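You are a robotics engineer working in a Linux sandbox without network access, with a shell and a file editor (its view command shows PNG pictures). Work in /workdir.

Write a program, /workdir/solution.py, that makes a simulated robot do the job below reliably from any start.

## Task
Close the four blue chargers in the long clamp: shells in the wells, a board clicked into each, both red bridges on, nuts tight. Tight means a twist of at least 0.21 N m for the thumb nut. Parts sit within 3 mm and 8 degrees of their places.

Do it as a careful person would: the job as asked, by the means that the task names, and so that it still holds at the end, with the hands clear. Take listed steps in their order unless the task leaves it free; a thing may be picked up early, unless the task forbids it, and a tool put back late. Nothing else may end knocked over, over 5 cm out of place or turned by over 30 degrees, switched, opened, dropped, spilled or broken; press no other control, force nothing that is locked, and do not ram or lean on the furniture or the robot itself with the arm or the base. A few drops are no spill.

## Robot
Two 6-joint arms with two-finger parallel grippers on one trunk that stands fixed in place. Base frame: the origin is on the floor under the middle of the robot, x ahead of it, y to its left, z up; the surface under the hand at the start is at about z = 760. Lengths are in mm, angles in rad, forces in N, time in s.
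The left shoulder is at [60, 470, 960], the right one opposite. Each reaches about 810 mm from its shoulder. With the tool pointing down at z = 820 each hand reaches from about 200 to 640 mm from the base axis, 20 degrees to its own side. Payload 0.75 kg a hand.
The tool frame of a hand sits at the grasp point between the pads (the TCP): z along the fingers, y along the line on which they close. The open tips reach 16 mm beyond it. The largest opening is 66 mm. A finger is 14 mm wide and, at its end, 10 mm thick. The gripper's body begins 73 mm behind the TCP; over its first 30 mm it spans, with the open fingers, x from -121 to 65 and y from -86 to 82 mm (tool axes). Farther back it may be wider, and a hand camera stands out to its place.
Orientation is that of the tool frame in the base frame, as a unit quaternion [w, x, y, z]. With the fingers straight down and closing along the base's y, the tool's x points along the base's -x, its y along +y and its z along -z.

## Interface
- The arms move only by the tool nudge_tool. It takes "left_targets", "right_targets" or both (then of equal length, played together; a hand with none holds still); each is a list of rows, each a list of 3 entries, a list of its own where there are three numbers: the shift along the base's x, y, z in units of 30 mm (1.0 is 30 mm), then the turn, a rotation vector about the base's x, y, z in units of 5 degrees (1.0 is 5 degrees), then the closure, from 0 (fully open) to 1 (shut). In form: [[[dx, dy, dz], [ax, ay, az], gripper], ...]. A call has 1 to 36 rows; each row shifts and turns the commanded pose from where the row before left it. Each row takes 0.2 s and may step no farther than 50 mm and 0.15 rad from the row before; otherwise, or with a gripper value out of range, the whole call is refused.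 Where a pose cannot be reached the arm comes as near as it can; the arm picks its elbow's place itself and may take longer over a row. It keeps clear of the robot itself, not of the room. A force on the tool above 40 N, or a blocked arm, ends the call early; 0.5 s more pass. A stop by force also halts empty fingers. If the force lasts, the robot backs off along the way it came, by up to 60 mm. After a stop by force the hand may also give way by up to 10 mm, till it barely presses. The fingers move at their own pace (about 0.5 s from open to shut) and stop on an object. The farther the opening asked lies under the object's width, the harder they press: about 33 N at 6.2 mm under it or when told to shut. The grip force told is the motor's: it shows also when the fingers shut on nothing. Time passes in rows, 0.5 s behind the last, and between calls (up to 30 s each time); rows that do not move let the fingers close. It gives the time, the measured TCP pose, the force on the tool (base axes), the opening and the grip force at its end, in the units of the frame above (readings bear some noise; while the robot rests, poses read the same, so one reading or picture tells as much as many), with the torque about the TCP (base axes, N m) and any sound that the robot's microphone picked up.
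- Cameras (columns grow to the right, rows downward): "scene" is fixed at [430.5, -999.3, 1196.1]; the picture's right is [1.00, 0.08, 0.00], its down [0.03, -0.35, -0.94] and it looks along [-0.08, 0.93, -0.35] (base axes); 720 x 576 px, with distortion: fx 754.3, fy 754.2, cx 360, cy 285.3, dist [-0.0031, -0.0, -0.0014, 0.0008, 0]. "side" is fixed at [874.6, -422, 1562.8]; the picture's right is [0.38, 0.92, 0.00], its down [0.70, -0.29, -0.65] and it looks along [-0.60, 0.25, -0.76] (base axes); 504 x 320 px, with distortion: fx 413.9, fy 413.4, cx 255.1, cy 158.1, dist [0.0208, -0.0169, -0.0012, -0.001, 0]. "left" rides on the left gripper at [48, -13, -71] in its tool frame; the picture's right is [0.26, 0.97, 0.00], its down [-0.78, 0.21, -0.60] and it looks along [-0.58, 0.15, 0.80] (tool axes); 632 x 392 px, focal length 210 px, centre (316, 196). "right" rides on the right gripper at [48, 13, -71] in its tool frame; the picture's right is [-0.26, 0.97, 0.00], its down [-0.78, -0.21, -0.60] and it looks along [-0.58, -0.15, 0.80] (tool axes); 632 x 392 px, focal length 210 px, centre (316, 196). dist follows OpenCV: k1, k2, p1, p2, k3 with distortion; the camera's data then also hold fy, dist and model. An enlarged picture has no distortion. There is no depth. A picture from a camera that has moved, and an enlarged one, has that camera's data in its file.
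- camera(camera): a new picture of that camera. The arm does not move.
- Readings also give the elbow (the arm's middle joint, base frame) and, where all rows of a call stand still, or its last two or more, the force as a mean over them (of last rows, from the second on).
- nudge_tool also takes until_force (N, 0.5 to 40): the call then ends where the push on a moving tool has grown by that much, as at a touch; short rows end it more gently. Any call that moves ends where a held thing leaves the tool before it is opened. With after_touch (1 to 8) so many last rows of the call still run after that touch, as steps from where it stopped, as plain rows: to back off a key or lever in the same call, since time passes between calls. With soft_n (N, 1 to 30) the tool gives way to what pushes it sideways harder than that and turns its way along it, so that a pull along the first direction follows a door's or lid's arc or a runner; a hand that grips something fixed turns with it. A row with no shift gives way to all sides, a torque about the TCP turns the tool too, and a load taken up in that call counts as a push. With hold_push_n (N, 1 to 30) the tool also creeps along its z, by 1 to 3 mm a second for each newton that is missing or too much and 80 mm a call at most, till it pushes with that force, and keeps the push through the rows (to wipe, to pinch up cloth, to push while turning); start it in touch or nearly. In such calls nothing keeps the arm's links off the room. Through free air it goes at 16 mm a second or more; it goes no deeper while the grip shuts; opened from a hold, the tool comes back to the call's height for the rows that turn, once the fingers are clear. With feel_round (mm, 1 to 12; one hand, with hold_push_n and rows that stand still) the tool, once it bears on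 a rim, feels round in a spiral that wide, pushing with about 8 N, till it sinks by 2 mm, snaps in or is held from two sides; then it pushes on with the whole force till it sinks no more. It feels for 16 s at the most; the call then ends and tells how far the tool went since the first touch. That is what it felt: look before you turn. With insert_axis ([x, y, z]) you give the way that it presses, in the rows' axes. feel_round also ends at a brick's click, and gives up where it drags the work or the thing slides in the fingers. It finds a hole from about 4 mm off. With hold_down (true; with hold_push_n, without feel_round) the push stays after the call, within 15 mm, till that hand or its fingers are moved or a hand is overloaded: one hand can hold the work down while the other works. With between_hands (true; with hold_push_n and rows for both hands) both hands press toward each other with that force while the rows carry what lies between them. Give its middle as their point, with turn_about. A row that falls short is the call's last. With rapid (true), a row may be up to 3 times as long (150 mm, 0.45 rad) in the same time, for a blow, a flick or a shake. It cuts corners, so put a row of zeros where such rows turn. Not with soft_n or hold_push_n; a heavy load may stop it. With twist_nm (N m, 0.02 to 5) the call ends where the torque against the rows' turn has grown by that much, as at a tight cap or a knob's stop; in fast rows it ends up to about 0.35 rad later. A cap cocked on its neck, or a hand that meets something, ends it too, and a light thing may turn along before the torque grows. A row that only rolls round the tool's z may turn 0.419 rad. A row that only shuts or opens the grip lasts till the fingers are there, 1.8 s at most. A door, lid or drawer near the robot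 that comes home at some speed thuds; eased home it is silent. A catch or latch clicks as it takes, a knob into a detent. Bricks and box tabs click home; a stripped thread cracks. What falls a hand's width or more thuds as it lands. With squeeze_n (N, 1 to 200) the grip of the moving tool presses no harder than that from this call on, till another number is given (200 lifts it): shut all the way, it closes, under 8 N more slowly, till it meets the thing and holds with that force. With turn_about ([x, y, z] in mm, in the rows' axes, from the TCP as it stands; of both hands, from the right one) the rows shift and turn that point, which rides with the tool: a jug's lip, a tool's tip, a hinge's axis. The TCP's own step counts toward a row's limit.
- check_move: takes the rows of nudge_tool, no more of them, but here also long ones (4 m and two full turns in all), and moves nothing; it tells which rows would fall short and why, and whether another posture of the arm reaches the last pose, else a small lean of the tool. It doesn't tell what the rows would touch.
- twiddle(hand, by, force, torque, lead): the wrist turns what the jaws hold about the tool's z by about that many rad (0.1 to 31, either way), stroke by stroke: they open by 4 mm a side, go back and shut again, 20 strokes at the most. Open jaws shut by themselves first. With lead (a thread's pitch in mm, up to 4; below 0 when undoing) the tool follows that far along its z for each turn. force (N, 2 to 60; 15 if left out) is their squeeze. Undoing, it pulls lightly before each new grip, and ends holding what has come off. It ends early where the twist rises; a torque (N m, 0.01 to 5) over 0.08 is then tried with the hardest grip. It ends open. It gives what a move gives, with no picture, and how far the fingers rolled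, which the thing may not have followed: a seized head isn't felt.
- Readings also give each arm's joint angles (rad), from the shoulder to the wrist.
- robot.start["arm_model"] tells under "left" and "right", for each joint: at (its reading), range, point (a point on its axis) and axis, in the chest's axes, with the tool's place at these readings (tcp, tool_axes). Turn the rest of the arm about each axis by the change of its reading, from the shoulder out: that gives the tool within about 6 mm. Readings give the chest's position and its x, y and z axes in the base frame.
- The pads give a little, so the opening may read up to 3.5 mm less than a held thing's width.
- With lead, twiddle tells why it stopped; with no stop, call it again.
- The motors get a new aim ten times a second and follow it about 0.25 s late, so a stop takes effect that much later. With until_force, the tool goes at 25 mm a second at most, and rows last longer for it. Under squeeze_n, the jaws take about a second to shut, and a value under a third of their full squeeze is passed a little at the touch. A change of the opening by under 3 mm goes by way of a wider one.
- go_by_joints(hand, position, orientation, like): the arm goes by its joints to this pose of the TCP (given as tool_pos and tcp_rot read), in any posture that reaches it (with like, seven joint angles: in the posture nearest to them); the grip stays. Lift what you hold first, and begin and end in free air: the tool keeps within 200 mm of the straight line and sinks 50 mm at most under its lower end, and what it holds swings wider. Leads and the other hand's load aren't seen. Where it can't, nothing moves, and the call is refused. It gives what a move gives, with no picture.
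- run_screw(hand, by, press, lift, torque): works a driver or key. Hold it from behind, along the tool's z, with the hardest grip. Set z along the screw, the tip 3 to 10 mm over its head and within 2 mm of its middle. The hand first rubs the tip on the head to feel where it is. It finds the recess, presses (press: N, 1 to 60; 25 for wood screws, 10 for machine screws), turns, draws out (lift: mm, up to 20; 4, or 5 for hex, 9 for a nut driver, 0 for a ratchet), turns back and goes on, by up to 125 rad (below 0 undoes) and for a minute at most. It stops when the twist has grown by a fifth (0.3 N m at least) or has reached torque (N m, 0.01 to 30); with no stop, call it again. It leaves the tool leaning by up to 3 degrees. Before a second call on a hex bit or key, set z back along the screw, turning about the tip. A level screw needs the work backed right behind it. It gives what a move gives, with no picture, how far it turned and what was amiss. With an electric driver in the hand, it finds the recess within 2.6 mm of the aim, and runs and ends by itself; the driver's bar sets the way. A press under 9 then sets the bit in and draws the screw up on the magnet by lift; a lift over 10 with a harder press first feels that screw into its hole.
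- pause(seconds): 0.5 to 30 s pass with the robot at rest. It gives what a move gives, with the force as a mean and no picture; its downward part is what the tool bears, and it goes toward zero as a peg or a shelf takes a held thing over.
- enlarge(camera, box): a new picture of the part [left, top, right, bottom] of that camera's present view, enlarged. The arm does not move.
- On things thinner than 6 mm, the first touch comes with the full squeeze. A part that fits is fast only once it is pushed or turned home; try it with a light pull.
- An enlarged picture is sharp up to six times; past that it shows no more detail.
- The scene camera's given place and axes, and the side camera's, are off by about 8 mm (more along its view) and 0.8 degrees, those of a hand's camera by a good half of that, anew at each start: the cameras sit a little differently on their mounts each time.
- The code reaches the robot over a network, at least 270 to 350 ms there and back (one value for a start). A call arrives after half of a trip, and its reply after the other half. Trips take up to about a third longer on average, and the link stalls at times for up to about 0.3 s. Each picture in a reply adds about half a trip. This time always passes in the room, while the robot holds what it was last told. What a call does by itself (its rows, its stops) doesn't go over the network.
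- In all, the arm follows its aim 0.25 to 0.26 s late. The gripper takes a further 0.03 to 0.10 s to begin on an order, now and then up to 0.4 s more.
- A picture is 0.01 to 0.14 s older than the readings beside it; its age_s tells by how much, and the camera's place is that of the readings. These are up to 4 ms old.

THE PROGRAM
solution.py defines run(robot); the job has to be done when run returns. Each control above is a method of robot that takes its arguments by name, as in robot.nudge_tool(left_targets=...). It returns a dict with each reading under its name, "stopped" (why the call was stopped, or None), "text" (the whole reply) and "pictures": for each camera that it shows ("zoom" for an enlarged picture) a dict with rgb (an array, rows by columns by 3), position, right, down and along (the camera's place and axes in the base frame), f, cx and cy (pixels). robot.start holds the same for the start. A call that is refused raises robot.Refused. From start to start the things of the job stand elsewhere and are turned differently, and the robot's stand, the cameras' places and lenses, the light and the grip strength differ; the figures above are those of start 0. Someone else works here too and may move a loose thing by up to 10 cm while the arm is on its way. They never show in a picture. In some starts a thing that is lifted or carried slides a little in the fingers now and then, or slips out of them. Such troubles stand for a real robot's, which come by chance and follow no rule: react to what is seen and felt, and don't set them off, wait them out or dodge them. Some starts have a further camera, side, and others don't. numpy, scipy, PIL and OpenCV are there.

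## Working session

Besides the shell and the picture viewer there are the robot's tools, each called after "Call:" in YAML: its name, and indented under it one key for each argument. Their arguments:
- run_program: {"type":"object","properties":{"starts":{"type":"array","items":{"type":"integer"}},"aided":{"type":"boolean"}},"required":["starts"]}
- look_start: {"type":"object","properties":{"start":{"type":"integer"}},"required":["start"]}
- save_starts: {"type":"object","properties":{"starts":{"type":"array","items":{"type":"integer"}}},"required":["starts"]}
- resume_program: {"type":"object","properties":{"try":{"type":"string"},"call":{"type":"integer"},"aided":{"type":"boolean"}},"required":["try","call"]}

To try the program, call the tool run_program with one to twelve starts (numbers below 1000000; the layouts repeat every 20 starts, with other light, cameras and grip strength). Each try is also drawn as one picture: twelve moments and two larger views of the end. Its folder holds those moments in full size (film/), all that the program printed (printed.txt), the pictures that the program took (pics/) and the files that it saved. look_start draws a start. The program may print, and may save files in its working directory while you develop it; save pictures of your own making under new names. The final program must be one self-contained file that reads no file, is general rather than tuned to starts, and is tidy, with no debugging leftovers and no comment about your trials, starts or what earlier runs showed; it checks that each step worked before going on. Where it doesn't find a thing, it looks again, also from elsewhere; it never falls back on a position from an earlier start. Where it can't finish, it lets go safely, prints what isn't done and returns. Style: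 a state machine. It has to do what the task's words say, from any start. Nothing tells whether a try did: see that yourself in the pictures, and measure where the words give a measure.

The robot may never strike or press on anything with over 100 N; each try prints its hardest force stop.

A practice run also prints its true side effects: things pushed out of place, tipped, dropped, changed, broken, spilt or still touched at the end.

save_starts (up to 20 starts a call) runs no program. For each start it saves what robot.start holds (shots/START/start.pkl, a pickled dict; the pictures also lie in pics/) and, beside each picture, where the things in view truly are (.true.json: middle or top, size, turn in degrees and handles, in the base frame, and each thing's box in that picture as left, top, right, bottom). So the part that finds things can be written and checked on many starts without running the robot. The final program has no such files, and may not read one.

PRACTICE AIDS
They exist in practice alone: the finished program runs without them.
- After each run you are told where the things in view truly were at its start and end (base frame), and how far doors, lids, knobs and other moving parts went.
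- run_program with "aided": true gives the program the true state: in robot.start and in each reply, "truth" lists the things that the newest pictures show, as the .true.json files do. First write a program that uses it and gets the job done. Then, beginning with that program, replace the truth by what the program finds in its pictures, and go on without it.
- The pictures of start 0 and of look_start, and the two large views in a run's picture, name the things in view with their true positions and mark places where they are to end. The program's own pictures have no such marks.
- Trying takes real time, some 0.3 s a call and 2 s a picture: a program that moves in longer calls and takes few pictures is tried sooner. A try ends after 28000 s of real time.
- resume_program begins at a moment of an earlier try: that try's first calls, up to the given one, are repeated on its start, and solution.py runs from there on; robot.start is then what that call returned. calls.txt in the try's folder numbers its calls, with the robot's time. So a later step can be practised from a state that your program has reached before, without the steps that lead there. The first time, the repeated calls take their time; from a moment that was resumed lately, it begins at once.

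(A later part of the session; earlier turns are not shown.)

Call:
run_program:
  starts: [123,133,136]
  aided: true

```text
start 123: the program ran to its end; ended at 654 s after 362 calls; force stops 0; side effects: none; picture: runs/025_start123/film.png
truly, at the start (base frame, mm): blue shell middle [404.0, 7.0, 793.0], turned -103.0 degrees; blue shell middle [391.0, -51.0, 793.0], turned -103.0 degrees; blue shell middle [378.0, -110.0, 793.0], turned -103.0 degrees; blue shell middle [365.0, -168.0, 793.0], turned -103.0 degrees; red bridge middle [353.0, 136.0, 767.0], turned -32.0 degrees; red bridge middle [351.0, -371.0, 767.0], turned 82.0 degrees; tested board middle [352.0, 19.0, 791.0], turned -102.0 degrees; tested board middle [339.0, -39.0, 791.0], turned -102.0 degrees; tested board middle [326.0, -98.0, 791.0], turned -102.0 degrees; tested board middle [312.0, -156.0, 791.0], turned -102.0 degrees; thumb nut middle [480.0, -133.0, 768.0], turned 25.0 degrees; thumb nut middle [467.0, -233.0, 768.0], turned 178.0 degrees; grey kit tray middle [358.0, -74.0, 774.0], turned -103.0 degrees; fitted charger board middle [591.0, -266.0, 770.0], turned -50.0 degrees; charger middle [600.0, -258.0, 770.0], turned -50.0 degrees; closing jig middle [630.0, -380.0, 781.0], turned -90.0 degrees
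truly, at the end (base frame, mm): blue shell middle [404.0, 7.0, 793.0], turned -102.0 degrees; blue shell middle [391.0, -51.0, 793.0], turned -102.0 degrees; blue shell middle [411.0, -278.0, 792.0], turned -90.0 degrees; blue shell middle [410.0, -351.0, 792.0], turned -91.0 degrees; red bridge middle [353.0, 136.0, 767.0], turned -32.0 degrees; red bridge middle [410.0, -314.0, 831.0], turned 89.0 degrees; tested board middle [352.0, 19.0, 791.0], turned -102.0 degrees; tested board middle [339.0, -40.0, 791.0], turned -102.0 degrees; tested board middle [411.0, -278.0, 804.0], turned -92.0 degrees; tested board middle [410.0, -351.0, 804.0], turned -90.0 degrees; thumb nut middle [410.0, -315.0, 847.0], turned 163.0 degrees; thumb nut middle [467.0, -233.0, 768.0], turned 178.0 degrees; fitted charger board middle [591.0, -266.0, 770.0], turned -50.0 degrees; charger middle [600.0, -258.0, 770.0], turned -50.0 degrees; fitted charger board middle [567.0, -164.0, 770.0], turned -105.0 degrees; charger middle [578.0, -167.0, 770.0], turned -105.0 degrees
truly, parts that move: tester power button slides from 0 (shut) to 3 (open) mm: -0 at the start, -0 to -0 on the way, -0 at the end; test button slides from 0 (shut) to 3 (open) mm: -0 at the start, -0 to -0 on the way, -0 at the end
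[195] Trouble: the bridge is not where it was
real time 639 calls 362 pics 72

start 133: the program ran to its end; ended at 668 s after 350 calls; force stops 0; side effects: none; picture: runs/025_start133/film.png
truly, at the start (base frame, mm): blue shell middle [401.0, 96.0, 793.0], turned -90.0 degrees; blue shell middle [401.0, 36.0, 793.0], turned -90.0 degrees; blue shell middle [401.0, -24.0, 793.0], turned -90.0 degrees; blue shell middle [401.0, -84.0, 793.0], turned -90.0 degrees; red bridge middle [270.0, 142.0, 767.0], turned 62.0 degrees; red bridge middle [271.0, -31.0, 767.0], turned 67.0 degrees; tested board middle [347.0, 96.0, 791.0], turned -90.0 degrees; tested board middle [347.0, 36.0, 791.0], turned -90.0 degrees; tested board middle [347.0, -24.0, 791.0], turned -90.0 degrees; tested board middle [347.0, -84.0, 791.0], turned -90.0 degrees; thumb nut middle [471.0, -99.0, 768.0], turned -150.0 degrees; thumb nut middle [332.0, -245.0, 768.0], turned -43.0 degrees; grey kit tray middle [374.0, 6.0, 774.0], turned -90.0 degrees; tester power button middle [544.0, 75.0, 787.0], slid to -0.0 (shut 0.0, open 3.0); test button middle [544.0, 122.0, 787.0], slid to -0.0 (shut 0.0, open 3.0); usb test plug middle [503.0, 25.0, 764.0], turned -90.0 degrees
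truly, at the end (base frame, mm): blue shell middle [401.0, 96.0, 793.0], turned -90.0 degrees; blue shell middle [401.0, 36.0, 793.0], turned -90.0 degrees; blue shell middle [411.0, -180.0, 792.0], turned -90.0 degrees; blue shell middle [410.0, -251.0, 792.0], turned -90.0 degrees; red bridge middle [270.0, 142.0, 767.0], turned 62.0 degrees; red bridge middle [411.0, -215.0, 831.0], turned -91.0 degrees; tested board middle [347.0, 96.0, 791.0], turned -90.0 degrees; tested board middle [347.0, 36.0, 791.0], turned -90.0 degrees; tested board middle [411.0, -180.0, 804.0], turned -89.0 degrees; tested board middle [410.0, -250.0, 804.0], turned -91.0 degrees; thumb nut middle [410.0, -215.0, 846.0], turned -22.0 degrees; thumb nut middle [332.0, -245.0, 768.0], turned -43.0 degrees; fitted charger board middle [591.0, -166.0, 770.0], turned -50.0 degrees; charger middle [600.0, -158.0, 770.0], turned -50.0 degrees; fitted charger board middle [567.0, -64.0, 770.0], turned -105.0 degrees; grey kit tray middle [373.0, 6.0, 774.0], turned -90.0 degrees
truly, parts that move: tester power button slides from 0 (shut) to 3 (open) mm: -0 at the start, -0 to -0 on the way, -0 at the end; test button slides from 0 (shut) to 3 (open) mm: -0 at the start, -0 to -0 on the way, -0 at the end
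real time 650 calls 350 pics 67

start 136: the program ran to its end; ended at 648 s after 332 calls; force stops 0; side effects: none; picture: runs/025_start136/film.png
truly, at the start (base frame, mm): blue shell middle [436.0, 102.0, 793.0], turned -92.0 degrees; blue shell middle [434.0, 42.0, 793.0], turned -92.0 degrees; blue shell middle [432.0, -18.0, 793.0], turned -92.0 degrees; blue shell middle [430.0, -78.0, 793.0], turned -92.0 degrees; red bridge middle [283.0, -53.0, 767.0], turned -136.0 degrees; red bridge middle [322.0, -158.0, 767.0], turned -165.0 degrees; tested board middle [382.0, 104.0, 791.0], turned -92.0 degrees; tested board middle [380.0, 44.0, 791.0], turned -92.0 degrees; tested board middle [378.0, -16.0, 791.0], turned -92.0 degrees; tested board middle [376.0, -76.0, 791.0], turned -92.0 degrees; thumb nut middle [270.0, -230.0, 768.0], turned -104.0 degrees; thumb nut middle [460.0, -270.0, 768.0], turned 122.0 degrees; grey kit tray middle [406.0, 13.0, 774.0], turned -92.0 degrees; test button middle [544.0, 72.0, 787.0], slid to -0.0 (shut 0.0, open 3.0); tester power button middle [544.0, 25.0, 787.0], slid to -0.0 (shut 0.0, open 3.0); usb test plug middle [503.0, -25.0, 764.0], turned -90.0 degrees
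truly, at the end (base frame, mm): blue shell middle [436.0, 102.0, 793.0], turned -91.0 degrees; blue shell middle [435.0, 42.0, 793.0], turned -91.0 degrees; blue shell middle [410.0, -228.0, 792.0], turned -90.0 degrees; blue shell middle [411.0, -300.0, 792.0], turned -90.0 degrees; red bridge middle [410.0, -265.0, 831.0], turned -90.0 degrees; red bridge middle [322.0, -158.0, 767.0], turned -165.0 degrees; tested board middle [382.0, 104.0, 791.0], turned -91.0 degrees; tested board middle [381.0, 44.0, 791.0], turned -91.0 degrees; tested board middle [410.0, -228.0, 804.0], turned -90.0 degrees; tested board middle [410.0, -300.0, 804.0], turned -89.0 degrees; thumb nut middle [410.0, -265.0, 846.0], turned 20.0 degrees; thumb nut middle [460.0, -270.0, 768.0], turned 122.0 degrees; fitted charger board middle [591.0, -216.0, 770.0], turned -50.0 degrees; charger middle [600.0, -208.0, 770.0], turned -50.0 degrees; fitted charger board middle [567.0, -114.0, 770.0], turned -105.0 degrees; charger middle [578.0, -117.0, 770.0], turned -105.0 degrees
truly, parts that move: test button slides from 0 (shut) to 3 (open) mm: -0 at the start, -0 to -0 on the way, -0 at the end; tester power button slides from 0 (shut) to 3 (open) mm: -0 at the start, -0 to -0 on the way, -0 at the end
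real time 613 calls 332 pics 58
```

```bash
cd /workdir; awk '/begin/{f=1} f' runs/025_start136/trace.txt | sed -E 's/moved \([^)]*\)//' | cut -c1-140 | head -75
```

```text
[245] begin tool (-1.2 -0.3 69.7) lean 0.1 q6 -148.9 w 26.4 29.1 F (2 -0 10) T [-0.04, 0.21, 0.01]  [(854.0, 166.0, 0)]
[247] turned tool (-0.6 -1.0 68.6) lean 0.1 q6 149.8 w 26.4 28.8 F (-3 -2 5) T [0.04, -0.3, 0.03]  [(853.0, -133.0, 0)]
[249]    confirm p28 nut True s0.92/52  at (-0.8 64.5 65.3) 
[250] back tool (-2.1 -0.3 65.7) lean 0.5 q6 -146.7 w 42.3 0.0 F (1 0 1) T [0.0, 0.03, 0.01]  
[252] again tool (-2.8 -1.4 66.2) lean 1.0 q6 -146.8 w 42.3 0.1 F (-4 -2 -0) T [-0.06, 0.02, 0.01]  
[254] again tool (0.5 -0.3 70.6) lean 0.8 q6 -146.8 w 42.3 0.2 F (0 1 1) T [-0.12, 0.08, 0.01]  
[255] shut tool (0.5 -0.4 70.6) lean 0.7 q6 -147.4 w 26.9 10.8 F (-1 0 1) T [-0.08, -0.03, 0.01]  
[257] turned tool (-0.1 0.1 69.8) lean 0.9 q6 150.3 w 27.0 9.8 F (-4 -2 -0) T [0.13, -0.06, 0.02]  [(852.0, -74.0, 0)]
[259]    confirm p30 nut True s1.00/52  at (-0.8 64.7 64.1) 
[260] back tool (0.3 -0.3 69.9) lean 0.9 q6 -146.7 w 41.7 0.0 F (-2 -1 -0) T [-0.07, 0.07, 0.0]  
[261] shut tool (0.6 -0.1 70.0) lean 0.9 q6 -147.3 w 27.0 10.3 F (-2 -1 -0) T [-0.09, -0.12, 0.04]  
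[263] turned tool (-0.2 0.4 69.4) lean 0.9 q6 150.3 w 26.9 10.2 F (-1 -2 0) T [0.15, 0.03, 0.04]  [(851.0, -14.0, 0)]
[265]    confirm p32 nut True s1.00/52  at (-0.8 64.4 63.3) 
[266] back tool (-0.5 -0.4 69.3) lean 1.2 q6 -146.9 w 41.8 0.0 F (-2 -2 -0) T [0.08, -0.16, 0.06]  
[267] shut tool (-0.3 -0.1 69.5) lean 1.2 q6 -147.3 w 26.8 10.7 F (-3 -1 -0) T [0.09, -0.12, -0.01]  
[269] turned tool (-0.4 -0.1 69.0) lean 1.1 q6 149.9 w 26.7 10.2 F (-1 0 2) T [-0.09, 0.14, 0.05]  [(850.0, 46.0, 0)]
[271]    confirm p34 nut True s1.00/52  at (-0.8 64.2 61.8) 
[272] back tool (0.6 0.2 69.3) lean 0.9 q6 -147.0 w 41.7 0.1 F (-0 1 -0) T [-0.06, 0.05, 0.01]  
[273] shut tool (0.5 -0.0 69.1) lean 1.0 q6 -147.1 w 27.0 10.7 F (-0 -0 0) T [0.15, -0.03, 0.02]  
[275] turned tool (-0.2 0.2 68.1) lean 1.0 q6 150.0 w 26.9 10.6 F (-6 -3 -1) T [0.1, 0.02, 0.08]  [(849.0, 106.0, 0)]
[277]    confirm p36 nut True s1.00/52  at (-0.7 64.3 61.1) 
[278] back tool (0.9 0.2 67.9) lean 0.8 q6 -146.7 w 41.7 0.1 F (-1 -1 1) T [0.01, 0.0, 0.0]  
[279] shut tool (0.9 -0.1 67.6) lean 0.9 q6 -146.9 w 27.0 10.9 F (0 -0 2) T [0.01, 0.17, 0.02]  
[281] turned tool (0.1 0.2 66.3) lean 0.8 q6 150.2 w 27.0 10.9 F (-4 -3 2) T [-0.04, 0.28, 0.02]  [(848.0, 166.0, 0)]
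[283]    confirm p38 nut True s0.96/52  at (-0.9 64.4 60.2) 
[284] back tool (1.4 0.4 65.1) lean 0.6 q6 -147.0 w 42.0 0.1 F (-3 -2 -1) T [0.05, -0.14, -0.01]  
[285] shut tool (1.2 -0.1 65.2) lean 0.7 q6 -147.1 w 27.1 10.3 F (-2 -1 1) T [-0.11, 0.05, 0.07]  
[287] turned tool (0.1 0.3 64.0) lean 0.8 q6 149.9 w 26.9 10.4 F (-2 -2 -1) T [-0.02, 0.16, 0.05]  [(847.0, -134.0, 0)]
[289]    confirm p40 nut True s0.97/52  at (-0.8 64.4 58.9) 
[290] back tool (0.5 0.2 63.7) lean 0.8 q6 -146.7 w 41.8 0.1 F (-3 -2 0) T [0.08, -0.11, -0.02]  
[291] shut tool (1.2 -0.1 63.7) lean 0.6 q6 -147.2 w 27.0 10.0 F (-0 -1 2) T [-0.1, 0.03, 0.01]  
[292]    heard pop
[293] turned tool (-2.8 -5.8 62.7) lean 2.4 q6 149.3 w 27.2 11.3 F (-12 -8 11) T [0.14, -0.07, 0.34] pop [(847.0, 90.0, 0)]
[295]    confirm p42 nut True s0.97/52  at (-0.8 64.4 58.3) 
[296] back tool (-0.1 -0.7 63.0) lean 1.1 q6 -84.0 w 42.2 0.1 F (-2 -1 0) T [-0.06, 0.09, 0.0]  
[297]    heard pop
[298] hard tool (0.2 -1.0 63.0) lean 1.1 q6 -84.0 w 27.1 29.0 F (-3 -2 0) T [0.16, -0.39, -0.01] pop [(847.0, 90.0, 0)]
[300] step tool (0.1 -1.0 62.9) lean 1.2 q6 -78.0 w 27.1 28.7 F (-4 -3 -0) T [0.22, -0.16, 0.16]  [(847.0, 84.0, 0)]
[302] step tool (0.1 -1.1 62.9) lean 1.1 q6 -71.6 w 27.1 28.9 F (-1 -1 3) T [0.05, 0.02, 0.18]  [(847.0, 78.0, 0)]
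[304] step tool (-0.1 -0.9 62.9) lean 1.2 q6 -64.4 w 26.7 28.9 F (-4 -2 2) T [0.07, -0.06, 0.16]  [(847.0, 72.0, 0)]
[306] step tool (-0.2 -0.8 62.8) lean 1.0 q6 -57.8 w 26.8 28.7 F (0 -1 2) T [-0.03, 0.02, 0.19]  [(847.0, 70.0, 0)]
[308] step tool (-0.2 -0.5 62.8) lean 1.2 q6 -51.1 w 26.5 28.9 F (-3 -2 1) T [0.05, -0.14, 0.18]  [(847.0, 64.0, 0)]
[310] step tool (-0.3 -0.5 62.8) lean 1.1 q6 -44.2 w 26.5 29.3 F (-2 -2 1) T [-0.03, -0.01, 0.25]  [(847.0, 57.0, 0)]
[312] step tool (-0.3 -0.5 62.7) lean 1.1 q6 -37.3 w 26.5 29.3 F (-1 -0 2) T [-0.05, 0.12, 0.19]  [(847.0, 51.0, 0)]
[314] step tool (-0.4 -0.5 62.7) lean 1.0 q6 -30.8 w 26.5 29.3 F (-1 1 2) T [-0.06, 0.1, 0.26]  [(847.0, 45.0, 0)]
[316] step tool (-0.4 -0.3 62.7) lean 1.1 q6 -23.9 w 26.5 28.8 F (-3 -1 0) T [0.06, 0.08, 0.27]  [(847.0, 38.0, 0)]
[318] step tool (-0.4 -0.3 62.6) lean 1.1 q6 -16.8 w 26.5 29.5 F (-1 1 1) T [-0.06, 0.18, 0.29]  [(846.0, 31.0, 0)]
[320] step tool (-0.4 -0.2 62.6) lean 1.1 q6 -10.0 w 26.5 29.2 F (-1 -0 0) T [0.04, 0.11, 0.29]  [(846.0, 25.0, 0)]
[322] step tool (-0.3 -0.2 62.6) lean 1.0 q6 -3.8 w 26.6 29.4 F (1 1 1) T [-0.13, 0.18, 0.37]  [(846.0, 20.0, 0)]
[324] step tool (-0.1 -0.1 62.6) lean 1.0 q6 3.3 w 26.8 28.9 F (-0 0 1) T [-0.11, 0.15, 0.42]  [(846.0, 20.0, 0)]
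[325] pause tool (-0.1 -0.1 62.6) lean 1.0 q6 3.5 w 26.8 28.8 F (-1 -0 2) T [-0.14, 0.05, 0.35]  
[327] open tool (-0.0 -0.4 62.7) lean 1.0 q6 4.7 w 39.7 0.0 F (-4 -2 -0) T [0.01, -0.16, 0.04]  [(846.0, 20.0, 0)]
[332] end tool (0.4 0.0 92.6) lean 0.6 q6 4.8 w 39.7 0.2 F (-2 -1 -4) T [0.12, -0.14, -0.01]  [(846.0, 20.0, 0)]
```

```bash
cd /workdir; for s in 123 133; do echo "## $s"; awk '/begin/{f=1} f' runs/025_start$s/trace.txt | grep -E "begin|turned|heard|hard|step|pause|again|open" | cut -c1-140 | sed -E 's/lean //; s/tool //' ; done; grep -h heard runs/022_start*/trace.txt | grep -v twiddle | head -30
```

```text
## 123
[251] begin (-0.5 -0.4 68.9) 2.0 q6 -147.3 w 27.3 21.9 F (-1 -0 8) T [0.08, 0.22, 0.03]  [(854.0, -75.0, 0)]
[253] turned (-0.8 -0.7 66.5) 1.7 q6 146.3 w 26.3 21.7 F (8 2 2) T [0.1, 0.35, 0.04]  [(853.0, -15.0, 0)]
[258] again (-1.5 0.3 70.6) 2.2 q6 -150.8 w 41.5 0.0 F (-4 -2 0) T [0.04, -0.15, -0.02]  
[261] turned (-0.5 -1.1 70.0) 2.4 q6 146.3 w 27.1 10.7 F (-2 -2 0) T [0.12, -0.05, 0.04]  [(852.0, 44.0, 0)]
[267] turned (-0.8 -1.5 69.1) 2.5 q6 146.4 w 26.8 10.7 F (-2 -3 -0) T [0.01, 0.02, 0.07]  [(851.0, 104.0, 0)]
[273] turned (-0.6 -0.9 67.7) 2.3 q6 146.5 w 26.8 10.1 F (-1 -1 2) T [0.03, 0.14, 0.05]  [(850.0, 164.0, 0)]
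[279] turned (-0.5 -0.8 66.4) 2.3 q6 146.9 w 26.7 11.4 F (-3 -3 -1) T [0.14, -0.08, 0.02]  [(849.0, -137.0, 0)]
[285] turned (-0.7 -1.3 65.8) 2.3 q6 147.1 w 26.6 10.9 F (-4 -2 0) T [0.09, -0.04, 0.05]  [(848.0, -77.0, 0)]
[291] turned (-0.9 -1.4 64.9) 2.5 q6 147.0 w 26.7 10.1 F (-1 -2 0) T [-0.02, 0.01, 0.07]  [(847.0, -17.0, 0)]
[297] turned (0.0 0.1 64.2) 2.0 q6 146.7 w 27.2 11.0 F (0 -1 1) T [-0.06, 0.21, 0.16]  [(847.0, -102.0, 0)]
[302] hard (-1.2 1.6 63.3) 1.9 q6 -87.4 w 27.2 22.2 F (-3 -1 0) T [0.12, -0.33, 0.01]  [(847.0, -102.0, 0)]
[304] step (-1.0 1.5 63.3) 1.9 q6 -81.7 w 27.2 21.8 F (-1 -0 -0) T [0.1, -0.04, 0.14]  [(847.0, -108.0, 0)]
[306] step (-0.8 1.4 63.3) 1.9 q6 -74.8 w 27.1 21.8 F (-1 -1 -0) T [0.08, -0.04, 0.14]  [(847.0, -110.0, 0)]
[308] step (-0.4 1.2 63.3) 1.9 q6 -67.3 w 26.8 22.3 F (1 0 1) T [-0.06, 0.11, 0.06]  [(847.0, -110.0, 0)]
[310] step (-0.2 1.3 63.3) 2.0 q6 -61.0 w 26.6 21.7 F (0 -0 3) T [-0.07, 0.15, 0.22]  [(847.0, -110.0, 0)]
[312] step (-0.0 1.2 63.3) 1.9 q6 -53.9 w 26.6 22.0 F (-0 0 1) T [0.03, -0.04, 0.19]  [(847.0, -116.0, 0)]
[314] step (0.1 1.2 63.2) 1.9 q6 -47.4 w 26.6 21.8 F (2 0 2) T [0.0, 0.18, 0.25]  [(847.0, -122.0, 0)]
[316] step (0.4 1.0 63.1) 1.9 q6 -40.5 w 26.6 22.4 F (-0 -1 0) T [-0.01, 0.02, 0.22]  [(847.0, -129.0, 0)]
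[318] step (0.5 0.9 63.1) 2.0 q6 -33.5 w 26.8 21.3 F (1 -1 1) T [0.12, 0.17, 0.24]  [(847.0, -135.0, 0)]
[320] step (0.7 0.8 63.0) 2.0 q6 -26.8 w 26.8 21.9 F (4 0 2) T [-0.01, 0.28, 0.26]  [(847.0, -141.0, 0)]
[322] step (0.9 0.7 62.9) 1.9 q6 -20.1 w 26.8 21.9 F (5 0 5) T [-0.01, 0.28, 0.29]  [(847.0, -148.0, 0)]
[324] step (0.9 0.6 62.9) 2.0 q6 -13.2 w 26.9 22.1 F (0 -1 0) T [0.2, -0.13, 0.32]  [(847.0, -154.0, 0)]
[325]    heard pop
[326] step (1.0 0.5 62.9) 1.9 q6 -6.5 w 26.9 21.7 F (6 0 4) T [-0.09, 0.24, 0.27] pop [(847.0, -160.0, 0)]
[328] step (1.1 0.3 62.9) 1.8 q6 0.9 w 26.9 21.7 F (3 -0 2) T [0.13, 0.3, 0.23]  [(847.0, -167.0, 0)]
[330] step (1.1 0.2 63.0) 1.9 q6 7.8 w 26.9 22.2 F (-1 -2 -1) T [0.34, 0.01, 0.25]  [(847.0, -174.0, 0)]
[332] step (1.2 -0.0 62.9) 1.9 q6 14.5 w 26.6 22.0 F (2 -2 1) T [0.17, 0.26, 0.29]  [(847.0, 179.0, 0)]
[334] step (1.3 -0.3 62.9) 2.0 q6 21.4 w 26.6 22.2 F (-0 -2 0) T [0.31, -0.08, 0.31]  [(847.0, 172.0, 0)]
[336] step (1.3 -0.5 62.9) 2.0 q6 28.1 w 26.7 22.0 F (2 -2 2) T [0.08, -0.02, 0.31]  [(847.0, 167.0, 0)]
[338] step (1.0 -0.7 62.7) 2.1 q6 35.7 w 27.5 22.1 F (2 -1 2) T [0.14, 0.02, 0.15]  [(847.0, 167.0, 0)]
[340] step (0.8 -0.7 62.1) 2.1 q6 43.1 w 27.4 22.4 F (4 -0 4) T [0.11, 0.15, 0.11]  [(847.0, 167.0, 0)]
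[342] step (0.7 -0.9 62.1) 2.1 q6 49.9 w 26.9 21.8 F (3 -2 2) T [0.18, -0.01, 0.05]  [(847.0, 167.0, 0)]
[344] step (0.6 -0.8 62.0) 2.2 q6 56.3 w 26.5 22.0 F (3 -2 1) T [0.16, 0.07, 0.28]  [(847.0, 166.0, 0)]
[346] step (-0.3 -0.3 62.3) 2.2 q6 63.0 w 27.2 21.9 F (1 -2 2) T [0.16, -0.03, 0.24]  [(847.0, 165.0, 0)]
[348] step (-0.5 -0.1 62.1) 2.2 q6 70.2 w 27.1 21.9 F (0 -1 1) T [0.13, -0.07, 0.16]  [(847.0, 165.0, 0)]
[350] step (-0.5 0.1 62.2) 2.1 q6 77.0 w 27.2 21.7 F (-2 -1 -0) T [0.1, -0.15, 0.16]  [(847.0, 165.0, 0)]
[352] step (-0.8 0.5 62.3) 2.1 q6 84.0 w 26.8 22.1 F (-2 -1 -0) T [0.07, -0.17, 0.18]  [(847.0, 165.0, 0)]
[354] step (-1.0 0.9 62.4) 2.1 q6 90.0 w 26.8 21.9 F (-3 -2 -0) T [0.23, -0.21, 0.32]  [(847.0, 163.0, 0)]
[355] pause (-0.9 0.9 62.3) 2.2 q6 90.7 w 26.7 21.5 F (-3 -1 0) T [0.15, -0.35, 0.14]  
[357] open (-1.0 0.7 62.5) 2.4 q6 91.5 w 39.7 0.1 F (-4 -1 -1) T [0.05, -0.15, -0.01]  [(847.0, 163.0, 0)]
## 133
[246] begin (0.5 -1.0 68.2) 1.4 q6 -147.6 w 27.1 30.2 F (2 0 8) T [-0.03, 0.2, -0.02]  [(854.0, 125.0, 0)]
[248] turned (-0.6 -0.4 66.6) 1.7 q6 147.2 w 27.1 29.4 F (8 5 -5) T [0.04, 0.4, -0.01]  [(853.0, -170.0, 0)]
[253] again (-0.1 -0.7 72.0) 1.4 q6 -150.3 w 41.8 0.1 F (-2 -2 0) T [-0.07, 0.1, -0.03]  
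[256] turned (-0.4 -2.6 68.9) 2.0 q6 147.2 w 27.0 11.6 F (-4 -5 6) T [-0.11, 0.22, 0.09]  [(852.0, -94.0, 0)]
[262] turned (-0.3 -1.2 66.8) 1.6 q6 147.0 w 26.9 10.1 F (-2 -3 3) T [0.17, 0.06, 0.04]  [(851.0, -34.0, 0)]
[268] turned (-0.1 -0.9 66.3) 1.6 q6 147.0 w 26.8 10.2 F (-2 -2 -0) T [0.23, -0.02, 0.05]  [(850.0, 26.0, 0)]
[274] turned (0.0 -1.0 66.1) 1.6 q6 147.1 w 26.5 9.7 F (-0 0 2) T [0.0, 0.28, 0.04]  [(849.0, 86.0, 0)]
[280] turned (-0.1 -1.3 65.9) 1.6 q6 146.8 w 27.1 10.5 F (-3 -3 0) T [0.08, -0.03, 0.09]  [(848.0, 147.0, 0)]
[286] turned (0.0 -1.4 65.3) 1.6 q6 147.2 w 27.0 10.5 F (-2 -1 1) T [0.1, 0.11, 0.03]  [(847.0, -154.0, 0)]
[292] turned (0.3 0.1 63.6) 1.6 q6 146.5 w 27.5 13.0 F (-2 -3 -1) T [0.1, -0.02, 0.12]  [(847.0, 100.0, 0)]
[298] turned (-0.1 -1.1 62.2) 1.7 q6 146.6 w 27.5 12.5 F (-2 -3 -1) T [0.16, -0.01, 0.18]  [(847.0, 93.0, 0)]
[303] hard (-0.9 0.4 62.6) 1.0 q6 -87.9 w 27.0 30.1 F (-4 -3 -0) T [0.25, -0.24, -0.03]  [(847.0, 93.0, 0)]
[305] step (-0.8 0.4 62.7) 1.0 q6 -82.1 w 27.0 30.3 F (-3 -2 0) T [0.17, -0.11, 0.19]  [(847.0, 88.0, 0)]
[307] step (-1.0 0.7 62.9) 1.0 q6 -75.7 w 27.0 30.0 F (-0 -1 -0) T [0.04, -0.04, 0.21]  [(847.0, 83.0, 0)]
[309] step (-0.7 0.9 63.0) 1.0 q6 -68.0 w 26.9 29.9 F (-1 -2 -0) T [0.12, -0.15, 0.12]  [(847.0, 83.0, 0)]
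[311] step (-0.3 0.3 63.0) 1.1 q6 -61.5 w 26.3 29.7 F (-2 -2 1) T [0.07, -0.09, 0.17]  [(847.0, 83.0, 0)]
[312]    heard pop
[313] step (-0.3 0.4 63.0) 1.0 q6 -54.5 w 26.5 30.0 F (2 0 0) T [-0.13, 0.21, 0.17] pop [(847.0, 77.0, 0)]
[315] step (-0.1 0.4 63.0) 0.9 q6 -48.3 w 26.5 29.8 F (3 0 0) T [-0.16, 0.27, 0.22]  [(847.0, 70.0, 0)]
[317] step (0.4 0.7 62.9) 1.1 q6 -40.9 w 26.5 29.8 F (3 1 6) T [-0.07, 0.13, 0.18]  [(847.0, 63.0, 0)]
[319] step (0.3 0.7 63.0) 1.1 q6 -34.5 w 26.5 30.1 F (2 0 1) T [-0.01, 0.12, 0.27]  [(847.0, 57.0, 0)]
[321] step (0.5 0.6 63.0) 1.0 q6 -27.5 w 26.5 30.1 F (2 -0 -0) T [-0.07, 0.03, 0.21]  [(847.0, 50.0, 0)]
[323] step (0.8 0.5 62.8) 1.2 q6 -20.5 w 26.5 30.1 F (6 3 5) T [-0.06, 0.44, 0.23]  [(847.0, 43.0, 0)]
[325] step (0.8 0.4 62.9) 1.1 q6 -13.6 w 26.5 29.9 F (4 2 1) T [-0.11, 0.1, 0.25]  [(847.0, 37.0, 0)]
[327] step (0.9 0.3 62.9) 1.0 q6 -7.2 w 26.5 30.6 F (4 2 0) T [0.03, 0.23, 0.32]  [(847.0, 30.0, 0)]
[329] step (1.0 -0.2 62.6) 1.1 q6 -0.4 w 26.5 29.8 F (4 1 0) T [0.0, 0.14, 0.27]  [(847.0, 24.0, 0)]
[331] step (1.0 -0.3 62.6) 1.1 q6 6.6 w 26.6 30.2 F (2 1 0) T [0.22, 0.16, 0.3]  [(847.0, 17.0, 0)]
[333] step (1.1 -0.5 62.5) 1.3 q6 13.8 w 26.6 29.6 F (6 1 6) T [0.0, 0.32, 0.33]  [(847.0, 10.0, 0)]
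[335] step (1.1 -0.6 62.6) 1.2 q6 20.0 w 26.6 30.3 F (-0 -2 0) T [0.21, -0.02, 0.37]  [(847.0, 4.0, 0)]
[337] step (1.1 -0.8 62.5) 1.3 q6 27.3 w 26.6 30.0 F (-0 -3 0) T [0.26, -0.11, 0.38]  [(847.0, -3.0, 0)]
[339] step (1.1 -0.9 62.4) 1.4 q6 33.7 w 26.6 30.4 F (0 -3 0) T [0.19, -0.08, 0.37]  [(846.0, -9.0, 0)]
[341] step (1.1 -1.1 62.3) 1.4 q6 40.8 w 26.6 30.5 F (5 1 6) T [-0.04, 0.22, 0.31]  [(846.0, -15.0, 0)]
[343] step (0.9 -1.2 62.3) 1.4 q6 47.4 w 26.6 29.8 F (-1 -2 1) T [0.19, -0.12, 0.44]  [(846.0, -21.0, 0)]
[344] pause (0.9 -1.2 62.3) 1.4 q6 48.4 w 26.6 29.8 F (-0 -2 0) T [0.04, -0.15, 0.2]  
[346] open (0.1 -0.8 62.7) 1.4 q6 49.5 w 40.6 0.1 F (-1 -1 -1) T [0.08, -0.15, 0.03]  [(846.0, -22.0, 0)]
[750]    heard pop
```

```bash
cd /workdir; ls; ls src dev; wc -l src/*.py; cat src/10_geometry.py src/20_arm.py
```

```text
__pycache__
dev
old
pics
runs
shots
solution.py
src
start0
tmp
dev:
b1.py
b2.py
b3.py
b4.py
ba.py
build.sh
ck.py
common.py
e1.py
e10.py
e10b.py
e11.py
e12.py
e13.py
e2.py
e3.py
e4.py
e5.py
e6.py
e7.py
e7b.py
e8.py
e9.py
fine.py
harness.py
kin.py
lib.py
map.py
mont.py
opt.py
replay.py
t1.py
t10.py
t11.py
t2.py
t3.py
t4.py
t5.py
t6.py
t7.py
t8.py
t9.py
tools.py
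trace.py
v1.py
v10.py
v11.py
v12.py
v13.py
v14.py
v15.py
v2.py
v3.py
v4.py
v5.py
v6.py
v7.py
v8.py
v9.py
x1.py
x2.py
x3.py
xlib.py

src:
10_geometry.py
20_arm.py
30_pictures.py
40_shapes.py
50_hand.py
60_survey.py
70_bench.py
80_plans.py
90_job.py
   84 src/10_geometry.py
  222 src/20_arm.py
  199 src/30_pictures.py
  123 src/40_shapes.py
  120 src/50_hand.py
   40 src/60_survey.py
  148 src/70_bench.py
   83 src/80_plans.py
  288 src/90_job.py
 1307 total
from collections import namedtuple
from dataclasses import dataclass
from itertools import combinations, product

import cv2
import numpy as np
from scipy.spatial.transform import Rotation

# ------------------------------------------------------------------ geometry
# Lengths are in mm and turns in degrees; a pose is a 4 x 4 matrix.

norm = np.linalg.norm


def turn(x=0.0, y=0.0, z=0.0):
    """The pose that turns by a rotation vector."""
    pose = np.eye(4)
    pose[:3, :3] = cv2.Rodrigues(np.radians([x, y, z]))[0]
    return pose


def shift(x=0.0, y=0.0, z=0.0):
    pose = np.eye(4)
    pose[:3, 3] = x, y, z
    return pose


def frame(place, axes):
    pose = shift(*place)
    left, _, right = np.linalg.svd(axes)
    pose[:3, :3] = left @ right
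    return pose


def invert(pose):
    return np.linalg.inv(pose)


def carry(pose, points):
    return np.asarray(points, float) @ pose[:3, :3].T + pose[:3, 3]


def rotation_of(pose):
    return Rotation.from_matrix(pose[:3, :3]).as_rotvec(degrees=True)


def as_vector(pose):
    return np.r_[pose[:3, 3], rotation_of(pose)]


def as_pose(vector):
    return shift(*vector[:3]) @ turn(*vector[3:])


def gap(start, goal):
    """Shift and turn, in base axes, that lead from one pose to another."""
    return np.r_[goal[:3, 3] - start[:3, 3], rotation_of(goal @ invert(start))]


def advance(pose, step):
    return frame(pose[:3, 3] + step[:3], (turn(*step[3:]) @ pose)[:3, :3])


def heading(pose):
    return np.degrees(np.arctan2(pose[1, 0] - pose[0, 1], pose[0, 0] + pose[1, 1]))


def lean_of(pose):
    return np.degrees(np.arccos(np.clip(pose[2, 2], -1, 1)))


def wrap(angle, period=360.0):
    return (angle + period / 2) % period - period / 2


def lattice(*axes):
    return np.stack(np.meshgrid(*axes, indexing="ij"), -1).reshape(-1, len(axes))


def span(half, step):
    count = int(half / step)
    return np.arange(-count, count + 1) * step


# ------------------------------------------------------------------ the arms

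DOWN = turn(y=180)          # fingers down, closing along y
FULL_OPENING = 66.0
TIP_X, TIP_Z = 3.3, 16.0    # middle of the fingertips in the tool frame
FREE_FORCE = 2.0            # the upward force that friction feigns in a free descent
STILL = [0.0, 0.0, 0.0]


class Trouble(Exception):
    """A step did not work; the message says what was seen or felt."""


class Arm:
    """Kinematics of one arm, and moves that close the loop on its readings."""

    def __init__(self, link, name):
        self.link, self.name = link, name
        self.side = 1 if name == "right" else -1
        model = link.robot.start["arm_model"][name]
        shoulder, elbow, wrist = (np.array(model["point"][i]) for i in (1, 3, 5))
        self.shoulder = shoulder + link.robot.start["chest position"]
        self.upper, self.fore = norm(elbow - shoulder), norm(wrist - elbow)
        self.hand = norm(model["tcp"] - wrist)
        self.crook = np.arctan2(60, 300)
        self.limits = np.delete(model["range"], 2, axis=0)
        self.offsets = np.zeros(6)      # true joint angles less their readings
        self.closure = 0.0
        self.command = self.joints_at(self.told)
        self.lead = np.zeros(6)         # how far each joint's command is ahead for the sake of its friction

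    def read(self, what):
        return self.link.latest[f"{self.name}_{what}"]

    @property
    def told(self):
        w, x, y, z = self.read("tcp_rot")
        return frame(self.read("tool_pos"), Rotation.from_quat([x, y, z, w]).as_matrix())

    @property
    def joints(self):
        return self.joints_at(self.told) + self.offsets

    @property
    def pose(self):
        return self.pose_at(self.joints)

    @property
    def opening(self):
        return self.read("width")

    @property
    def force(self):
        return np.array(self.link.latest.get(f"{self.name}_mean force", self.read("contact_force")))

    def wrist(self, pose):
        return pose[:3, 3] - pose[:3, 2] * self.hand

    def stretch(self, pose):
        """What is left of the arm's length at this pose."""
        return self.upper + self.fore - norm(self.wrist(pose) - self.shoulder)

    def pose_at(self, joints):
        q = np.degrees(joints * [self.side, 1, 1, self.side, 1, self.side])
        crook = np.degrees(self.crook)
        return (shift(*self.shoulder) @ turn(z=q[0]) @ turn(y=q[1] + crook) @ shift(z=self.upper)
                @ turn(y=q[2] - crook) @ shift(z=self.fore) @ turn(z=q[3]) @ turn(y=q[4])
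                @ turn(z=q[5]) @ shift(z=self.hand))

    def joints_at(self, pose):
        out = self.wrist(pose) - self.shoulder
        cosine = (out @ out - self.upper ** 2 - self.fore ** 2) / (2 * self.upper * self.fore)
        bend = np.arccos(np.clip(cosine, -1, 1))
        rise = (np.arctan2(norm(out[:2]), out[2])
                - np.arctan2(self.fore * np.sin(bend), self.upper + self.fore * np.cos(bend)))
        yaw = np.arctan2(out[1], out[0])
        hand = (turn(z=np.degrees(yaw)) @ turn(y=np.degrees(rise + bend))).T @ pose
        return np.array([self.side * yaw, rise - self.crook, bend + self.crook,
                         self.side * np.arctan2(hand[1, 2], hand[0, 2]), np.arccos(hand[2, 2]),
                         self.side * np.arctan2(hand[2, 1], -hand[2, 0])])

    def reaches(self, pose, spare=8.0):
        if self.stretch(pose) < spare:
            return False
        joints = self.joints_at(pose)
        return bool(np.all(joints > self.limits[:, 0] + 0.1) and np.all(joints < self.limits[:, 1] - 0.1))

    def dead_band(self, pose):
        """How far, in rad, each joint's command must lead before the joint moves; the shoulder's grows with its load."""
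        out = norm((self.wrist(pose) - self.shoulder)[:2])
        return np.array([3.0, 3 + 0.026 * out, 7.0, 2.5, 3.0, 3.5]) / 1000

    def send(self, commands, rest=0, **options):
        """Commands a path of joint readings, then stands still for some rows."""
        rows = []
        for command in commands:
            step, self.command = gap(self.pose_at(self.command), self.pose_at(command)), command
            parts = int(max(norm(step[:3]) / 48, norm(step[3:]) / 8.5)) + 1
            rows += [[(step[:3] / parts / 30).tolist(), (step[3:] / parts / 5).tolist(), self.closure]] * parts
        rows += [[STILL, STILL, self.closure]] * rest
        for first in range(0, len(rows), 36):
            reply = self.link.call("nudge_tool", **{f"{self.name}_targets": rows[first:first + 36]}, **options)
            if reply["stopped"]:
                self.command, self.lead = self.joints_at(self.told), np.zeros(6)
                raise Trouble(f"the {self.name} arm was stopped: {reply['stopped']}")

    def take_command(self):
        """Sets the command to the present pose, so that it is exactly known from here on."""
        self.command, self.lead = self.joints_at(self.told), np.zeros(6)
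        self.link.call("go_by_joints", hand=self.name, position=self.read("tool_pos"),
                       orientation=self.read("tcp_rot"), like=self.read("joint angles"))

    def play(self, path, rest=0, **options):
        """Runs through a path of joint angles; the command of a joint that turns back first crosses its dead band."""
        last, commands = self.joints, []
        sag = self.command - self.lead - last
        for joints in path:
            way, last = np.clip((joints - last) / 0.002, -1, 1), joints
            self.lead = self.lead + abs(way) * (np.sign(way) * self.dead_band(self.pose_at(joints)) - self.lead)
            commands.append(joints + sag + self.lead)
        self.send(commands, rest, **options)

    def roll(self, angle, nudge=STILL, **options):
        """Turns the last joint to an angle, while the tool's command shifts by the nudge."""
        change = self.joints_at(shift(*nudge) @ self.pose_at(self.command)) - self.command
        change[5] = angle - self.command[5]
        count = int(abs(change[5]) / 0.147) + 1
        self.send(self.command + np.outer(np.arange(1, count + 1) / count, change), **options)

    def steer(self, miss, point):
        """One small step of a point that rides with the tool. The stiff elbow is never turned back for a correction."""
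        joints, here = self.joints, self.pose @ point
        slopes = np.transpose([gap(here, self.pose_at(joints + 0.001 * unit) @ point) for unit in np.eye(6)])
        upright = np.linalg.solve(slopes, [0, 0, miss[2], 0, 0, 0])
        change = np.zeros(6)
        change[2] = np.clip(np.linalg.solve(slopes, miss)[2], *sorted([0, 1.6 * upright[2]]))
        rising = miss[2] != 0
        weights = np.array([3, 3, 2 * rising, 0.5, 0.5, 1.5])
        free = np.array([True, rising, False, True, True, True])
        change[free] = np.linalg.lstsq(slopes[:, free] * weights[:, None], (miss - slopes @ change) * weights)[0]
        self.play([joints + change / 1000 * part for part in (1 / 3, 2 / 3, 1)])

    def lower(self, goal, point, mouth, aim=0.8, push=6.0, until=lambda: False):
        """Lets a point down to the goal, lined up to within aim at the height of the mouth. Tells whether it met something."""
        free_forces, pauses = [FREE_FORCE], 0
        for _ in range(70):
            miss = gap(self.pose @ point, goal)
            height, aside = -miss[2], norm(miss[:2])
            if height < 0.8:
                return False
            step, gain = min(height, max(3.0, (height - mouth) / 3)), 0.45
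            if height < mouth - 3:
                gain *= max(0.0, 1 - 1 / max(aside, 1))
            elif aside > aim + 0.3 * max(height - step - mouth, 0) and pauses < 8:
                step, gain, pauses = 0.0, 0.7, pauses + 1
            self.steer(np.r_[miss[:2] * gain, -step, miss[3:] * 0.45], point)
            if until() or self.force[2] > np.median(free_forces) + push:
                return True
            if step and height + gap(self.pose @ point, goal)[2] > step / 2:
                free_forces.append(self.force[2])
        raise Trouble(f"the {self.name} hand did not get down")

    def rise(self, height, step=8.0):
        """Goes straight up in corrected steps."""
        goal = shift(z=height) @ self.pose
        for _ in range(20):
            miss = gap(self.pose, goal)
            if miss[2] < 3:
                return
            self.steer(np.r_[miss[:2] * 0.6, min(miss[2], step), miss[3:] * 0.45], np.eye(4))
        raise Trouble(f"the {self.name} hand did not get up")

    def drawn_in(self, pose):
        """The pose, moved level toward the shoulder if it is out of reach."""
        out = self.wrist(pose) - self.shoulder
        level = np.sqrt((self.upper + self.fore - 10) ** 2 - out[2] ** 2)
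        return shift(*out[:2] * min(level / norm(out[:2]) - 1, 0)) @ pose

    def attitude(self, pose):
        """Wrist place, lean and spin of a pose, with the spin counted as the last joint can follow."""
        upright = pose @ DOWN
        axis = np.cross([0, 0, 1], upright[:3, 2])
        lean = axis / max(norm(axis), 1e-9) * lean_of(upright)
        out = self.wrist(pose) - self.shoulder
        bearing = np.degrees(np.arctan2(out[1], out[0]))
        return np.r_[self.wrist(pose), lean, bearing + wrap(heading(turn(*-lean) @ upright) - bearing)]

    def sweep(self, *goals, pace=35.0):
        """A long move through free air, by way of the given poses."""
        path, last = [], self.attitude(self.pose)
        for goal in goals:
            change = self.attitude(goal) - last
            count = int(1.3 * max(norm(change[:3]) / pace, norm(change[3:]) / 7.5)) + 1
            for t in np.arange(1, count + 1) / count:
                at = last + change * (t + t * t * (3 - 2 * t)) / 2
                pose = shift(*at[:3]) @ turn(*at[3:6]) @ turn(z=at[6]) @ DOWN @ shift(z=self.hand)
                path.append(self.joints_at(pose))
            last = last + change
        self.play(path, rest=1)

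    def set_opening(self, opening, **options):
        self.closure = float(np.clip(1 - opening / FULL_OPENING, 0, 1))
        self.play([], rest=3, **options)


class Link:
    """The robot's calls, its newest readings and what it has heard."""

    def __init__(self, robot):
        self.robot, self.latest, self.heard = robot, robot.start, ""

    def call(self, control, **arguments):
        try:
            reply = getattr(self.robot, control)(**arguments)
        except self.robot.Refused as refusal:
            raise Trouble(f"{control} was refused: {refusal}") from refusal
        if "right_tool_pos" in reply:
            self.latest = reply
        self.heard += str(reply.get("heard", ""))
        return reply
```

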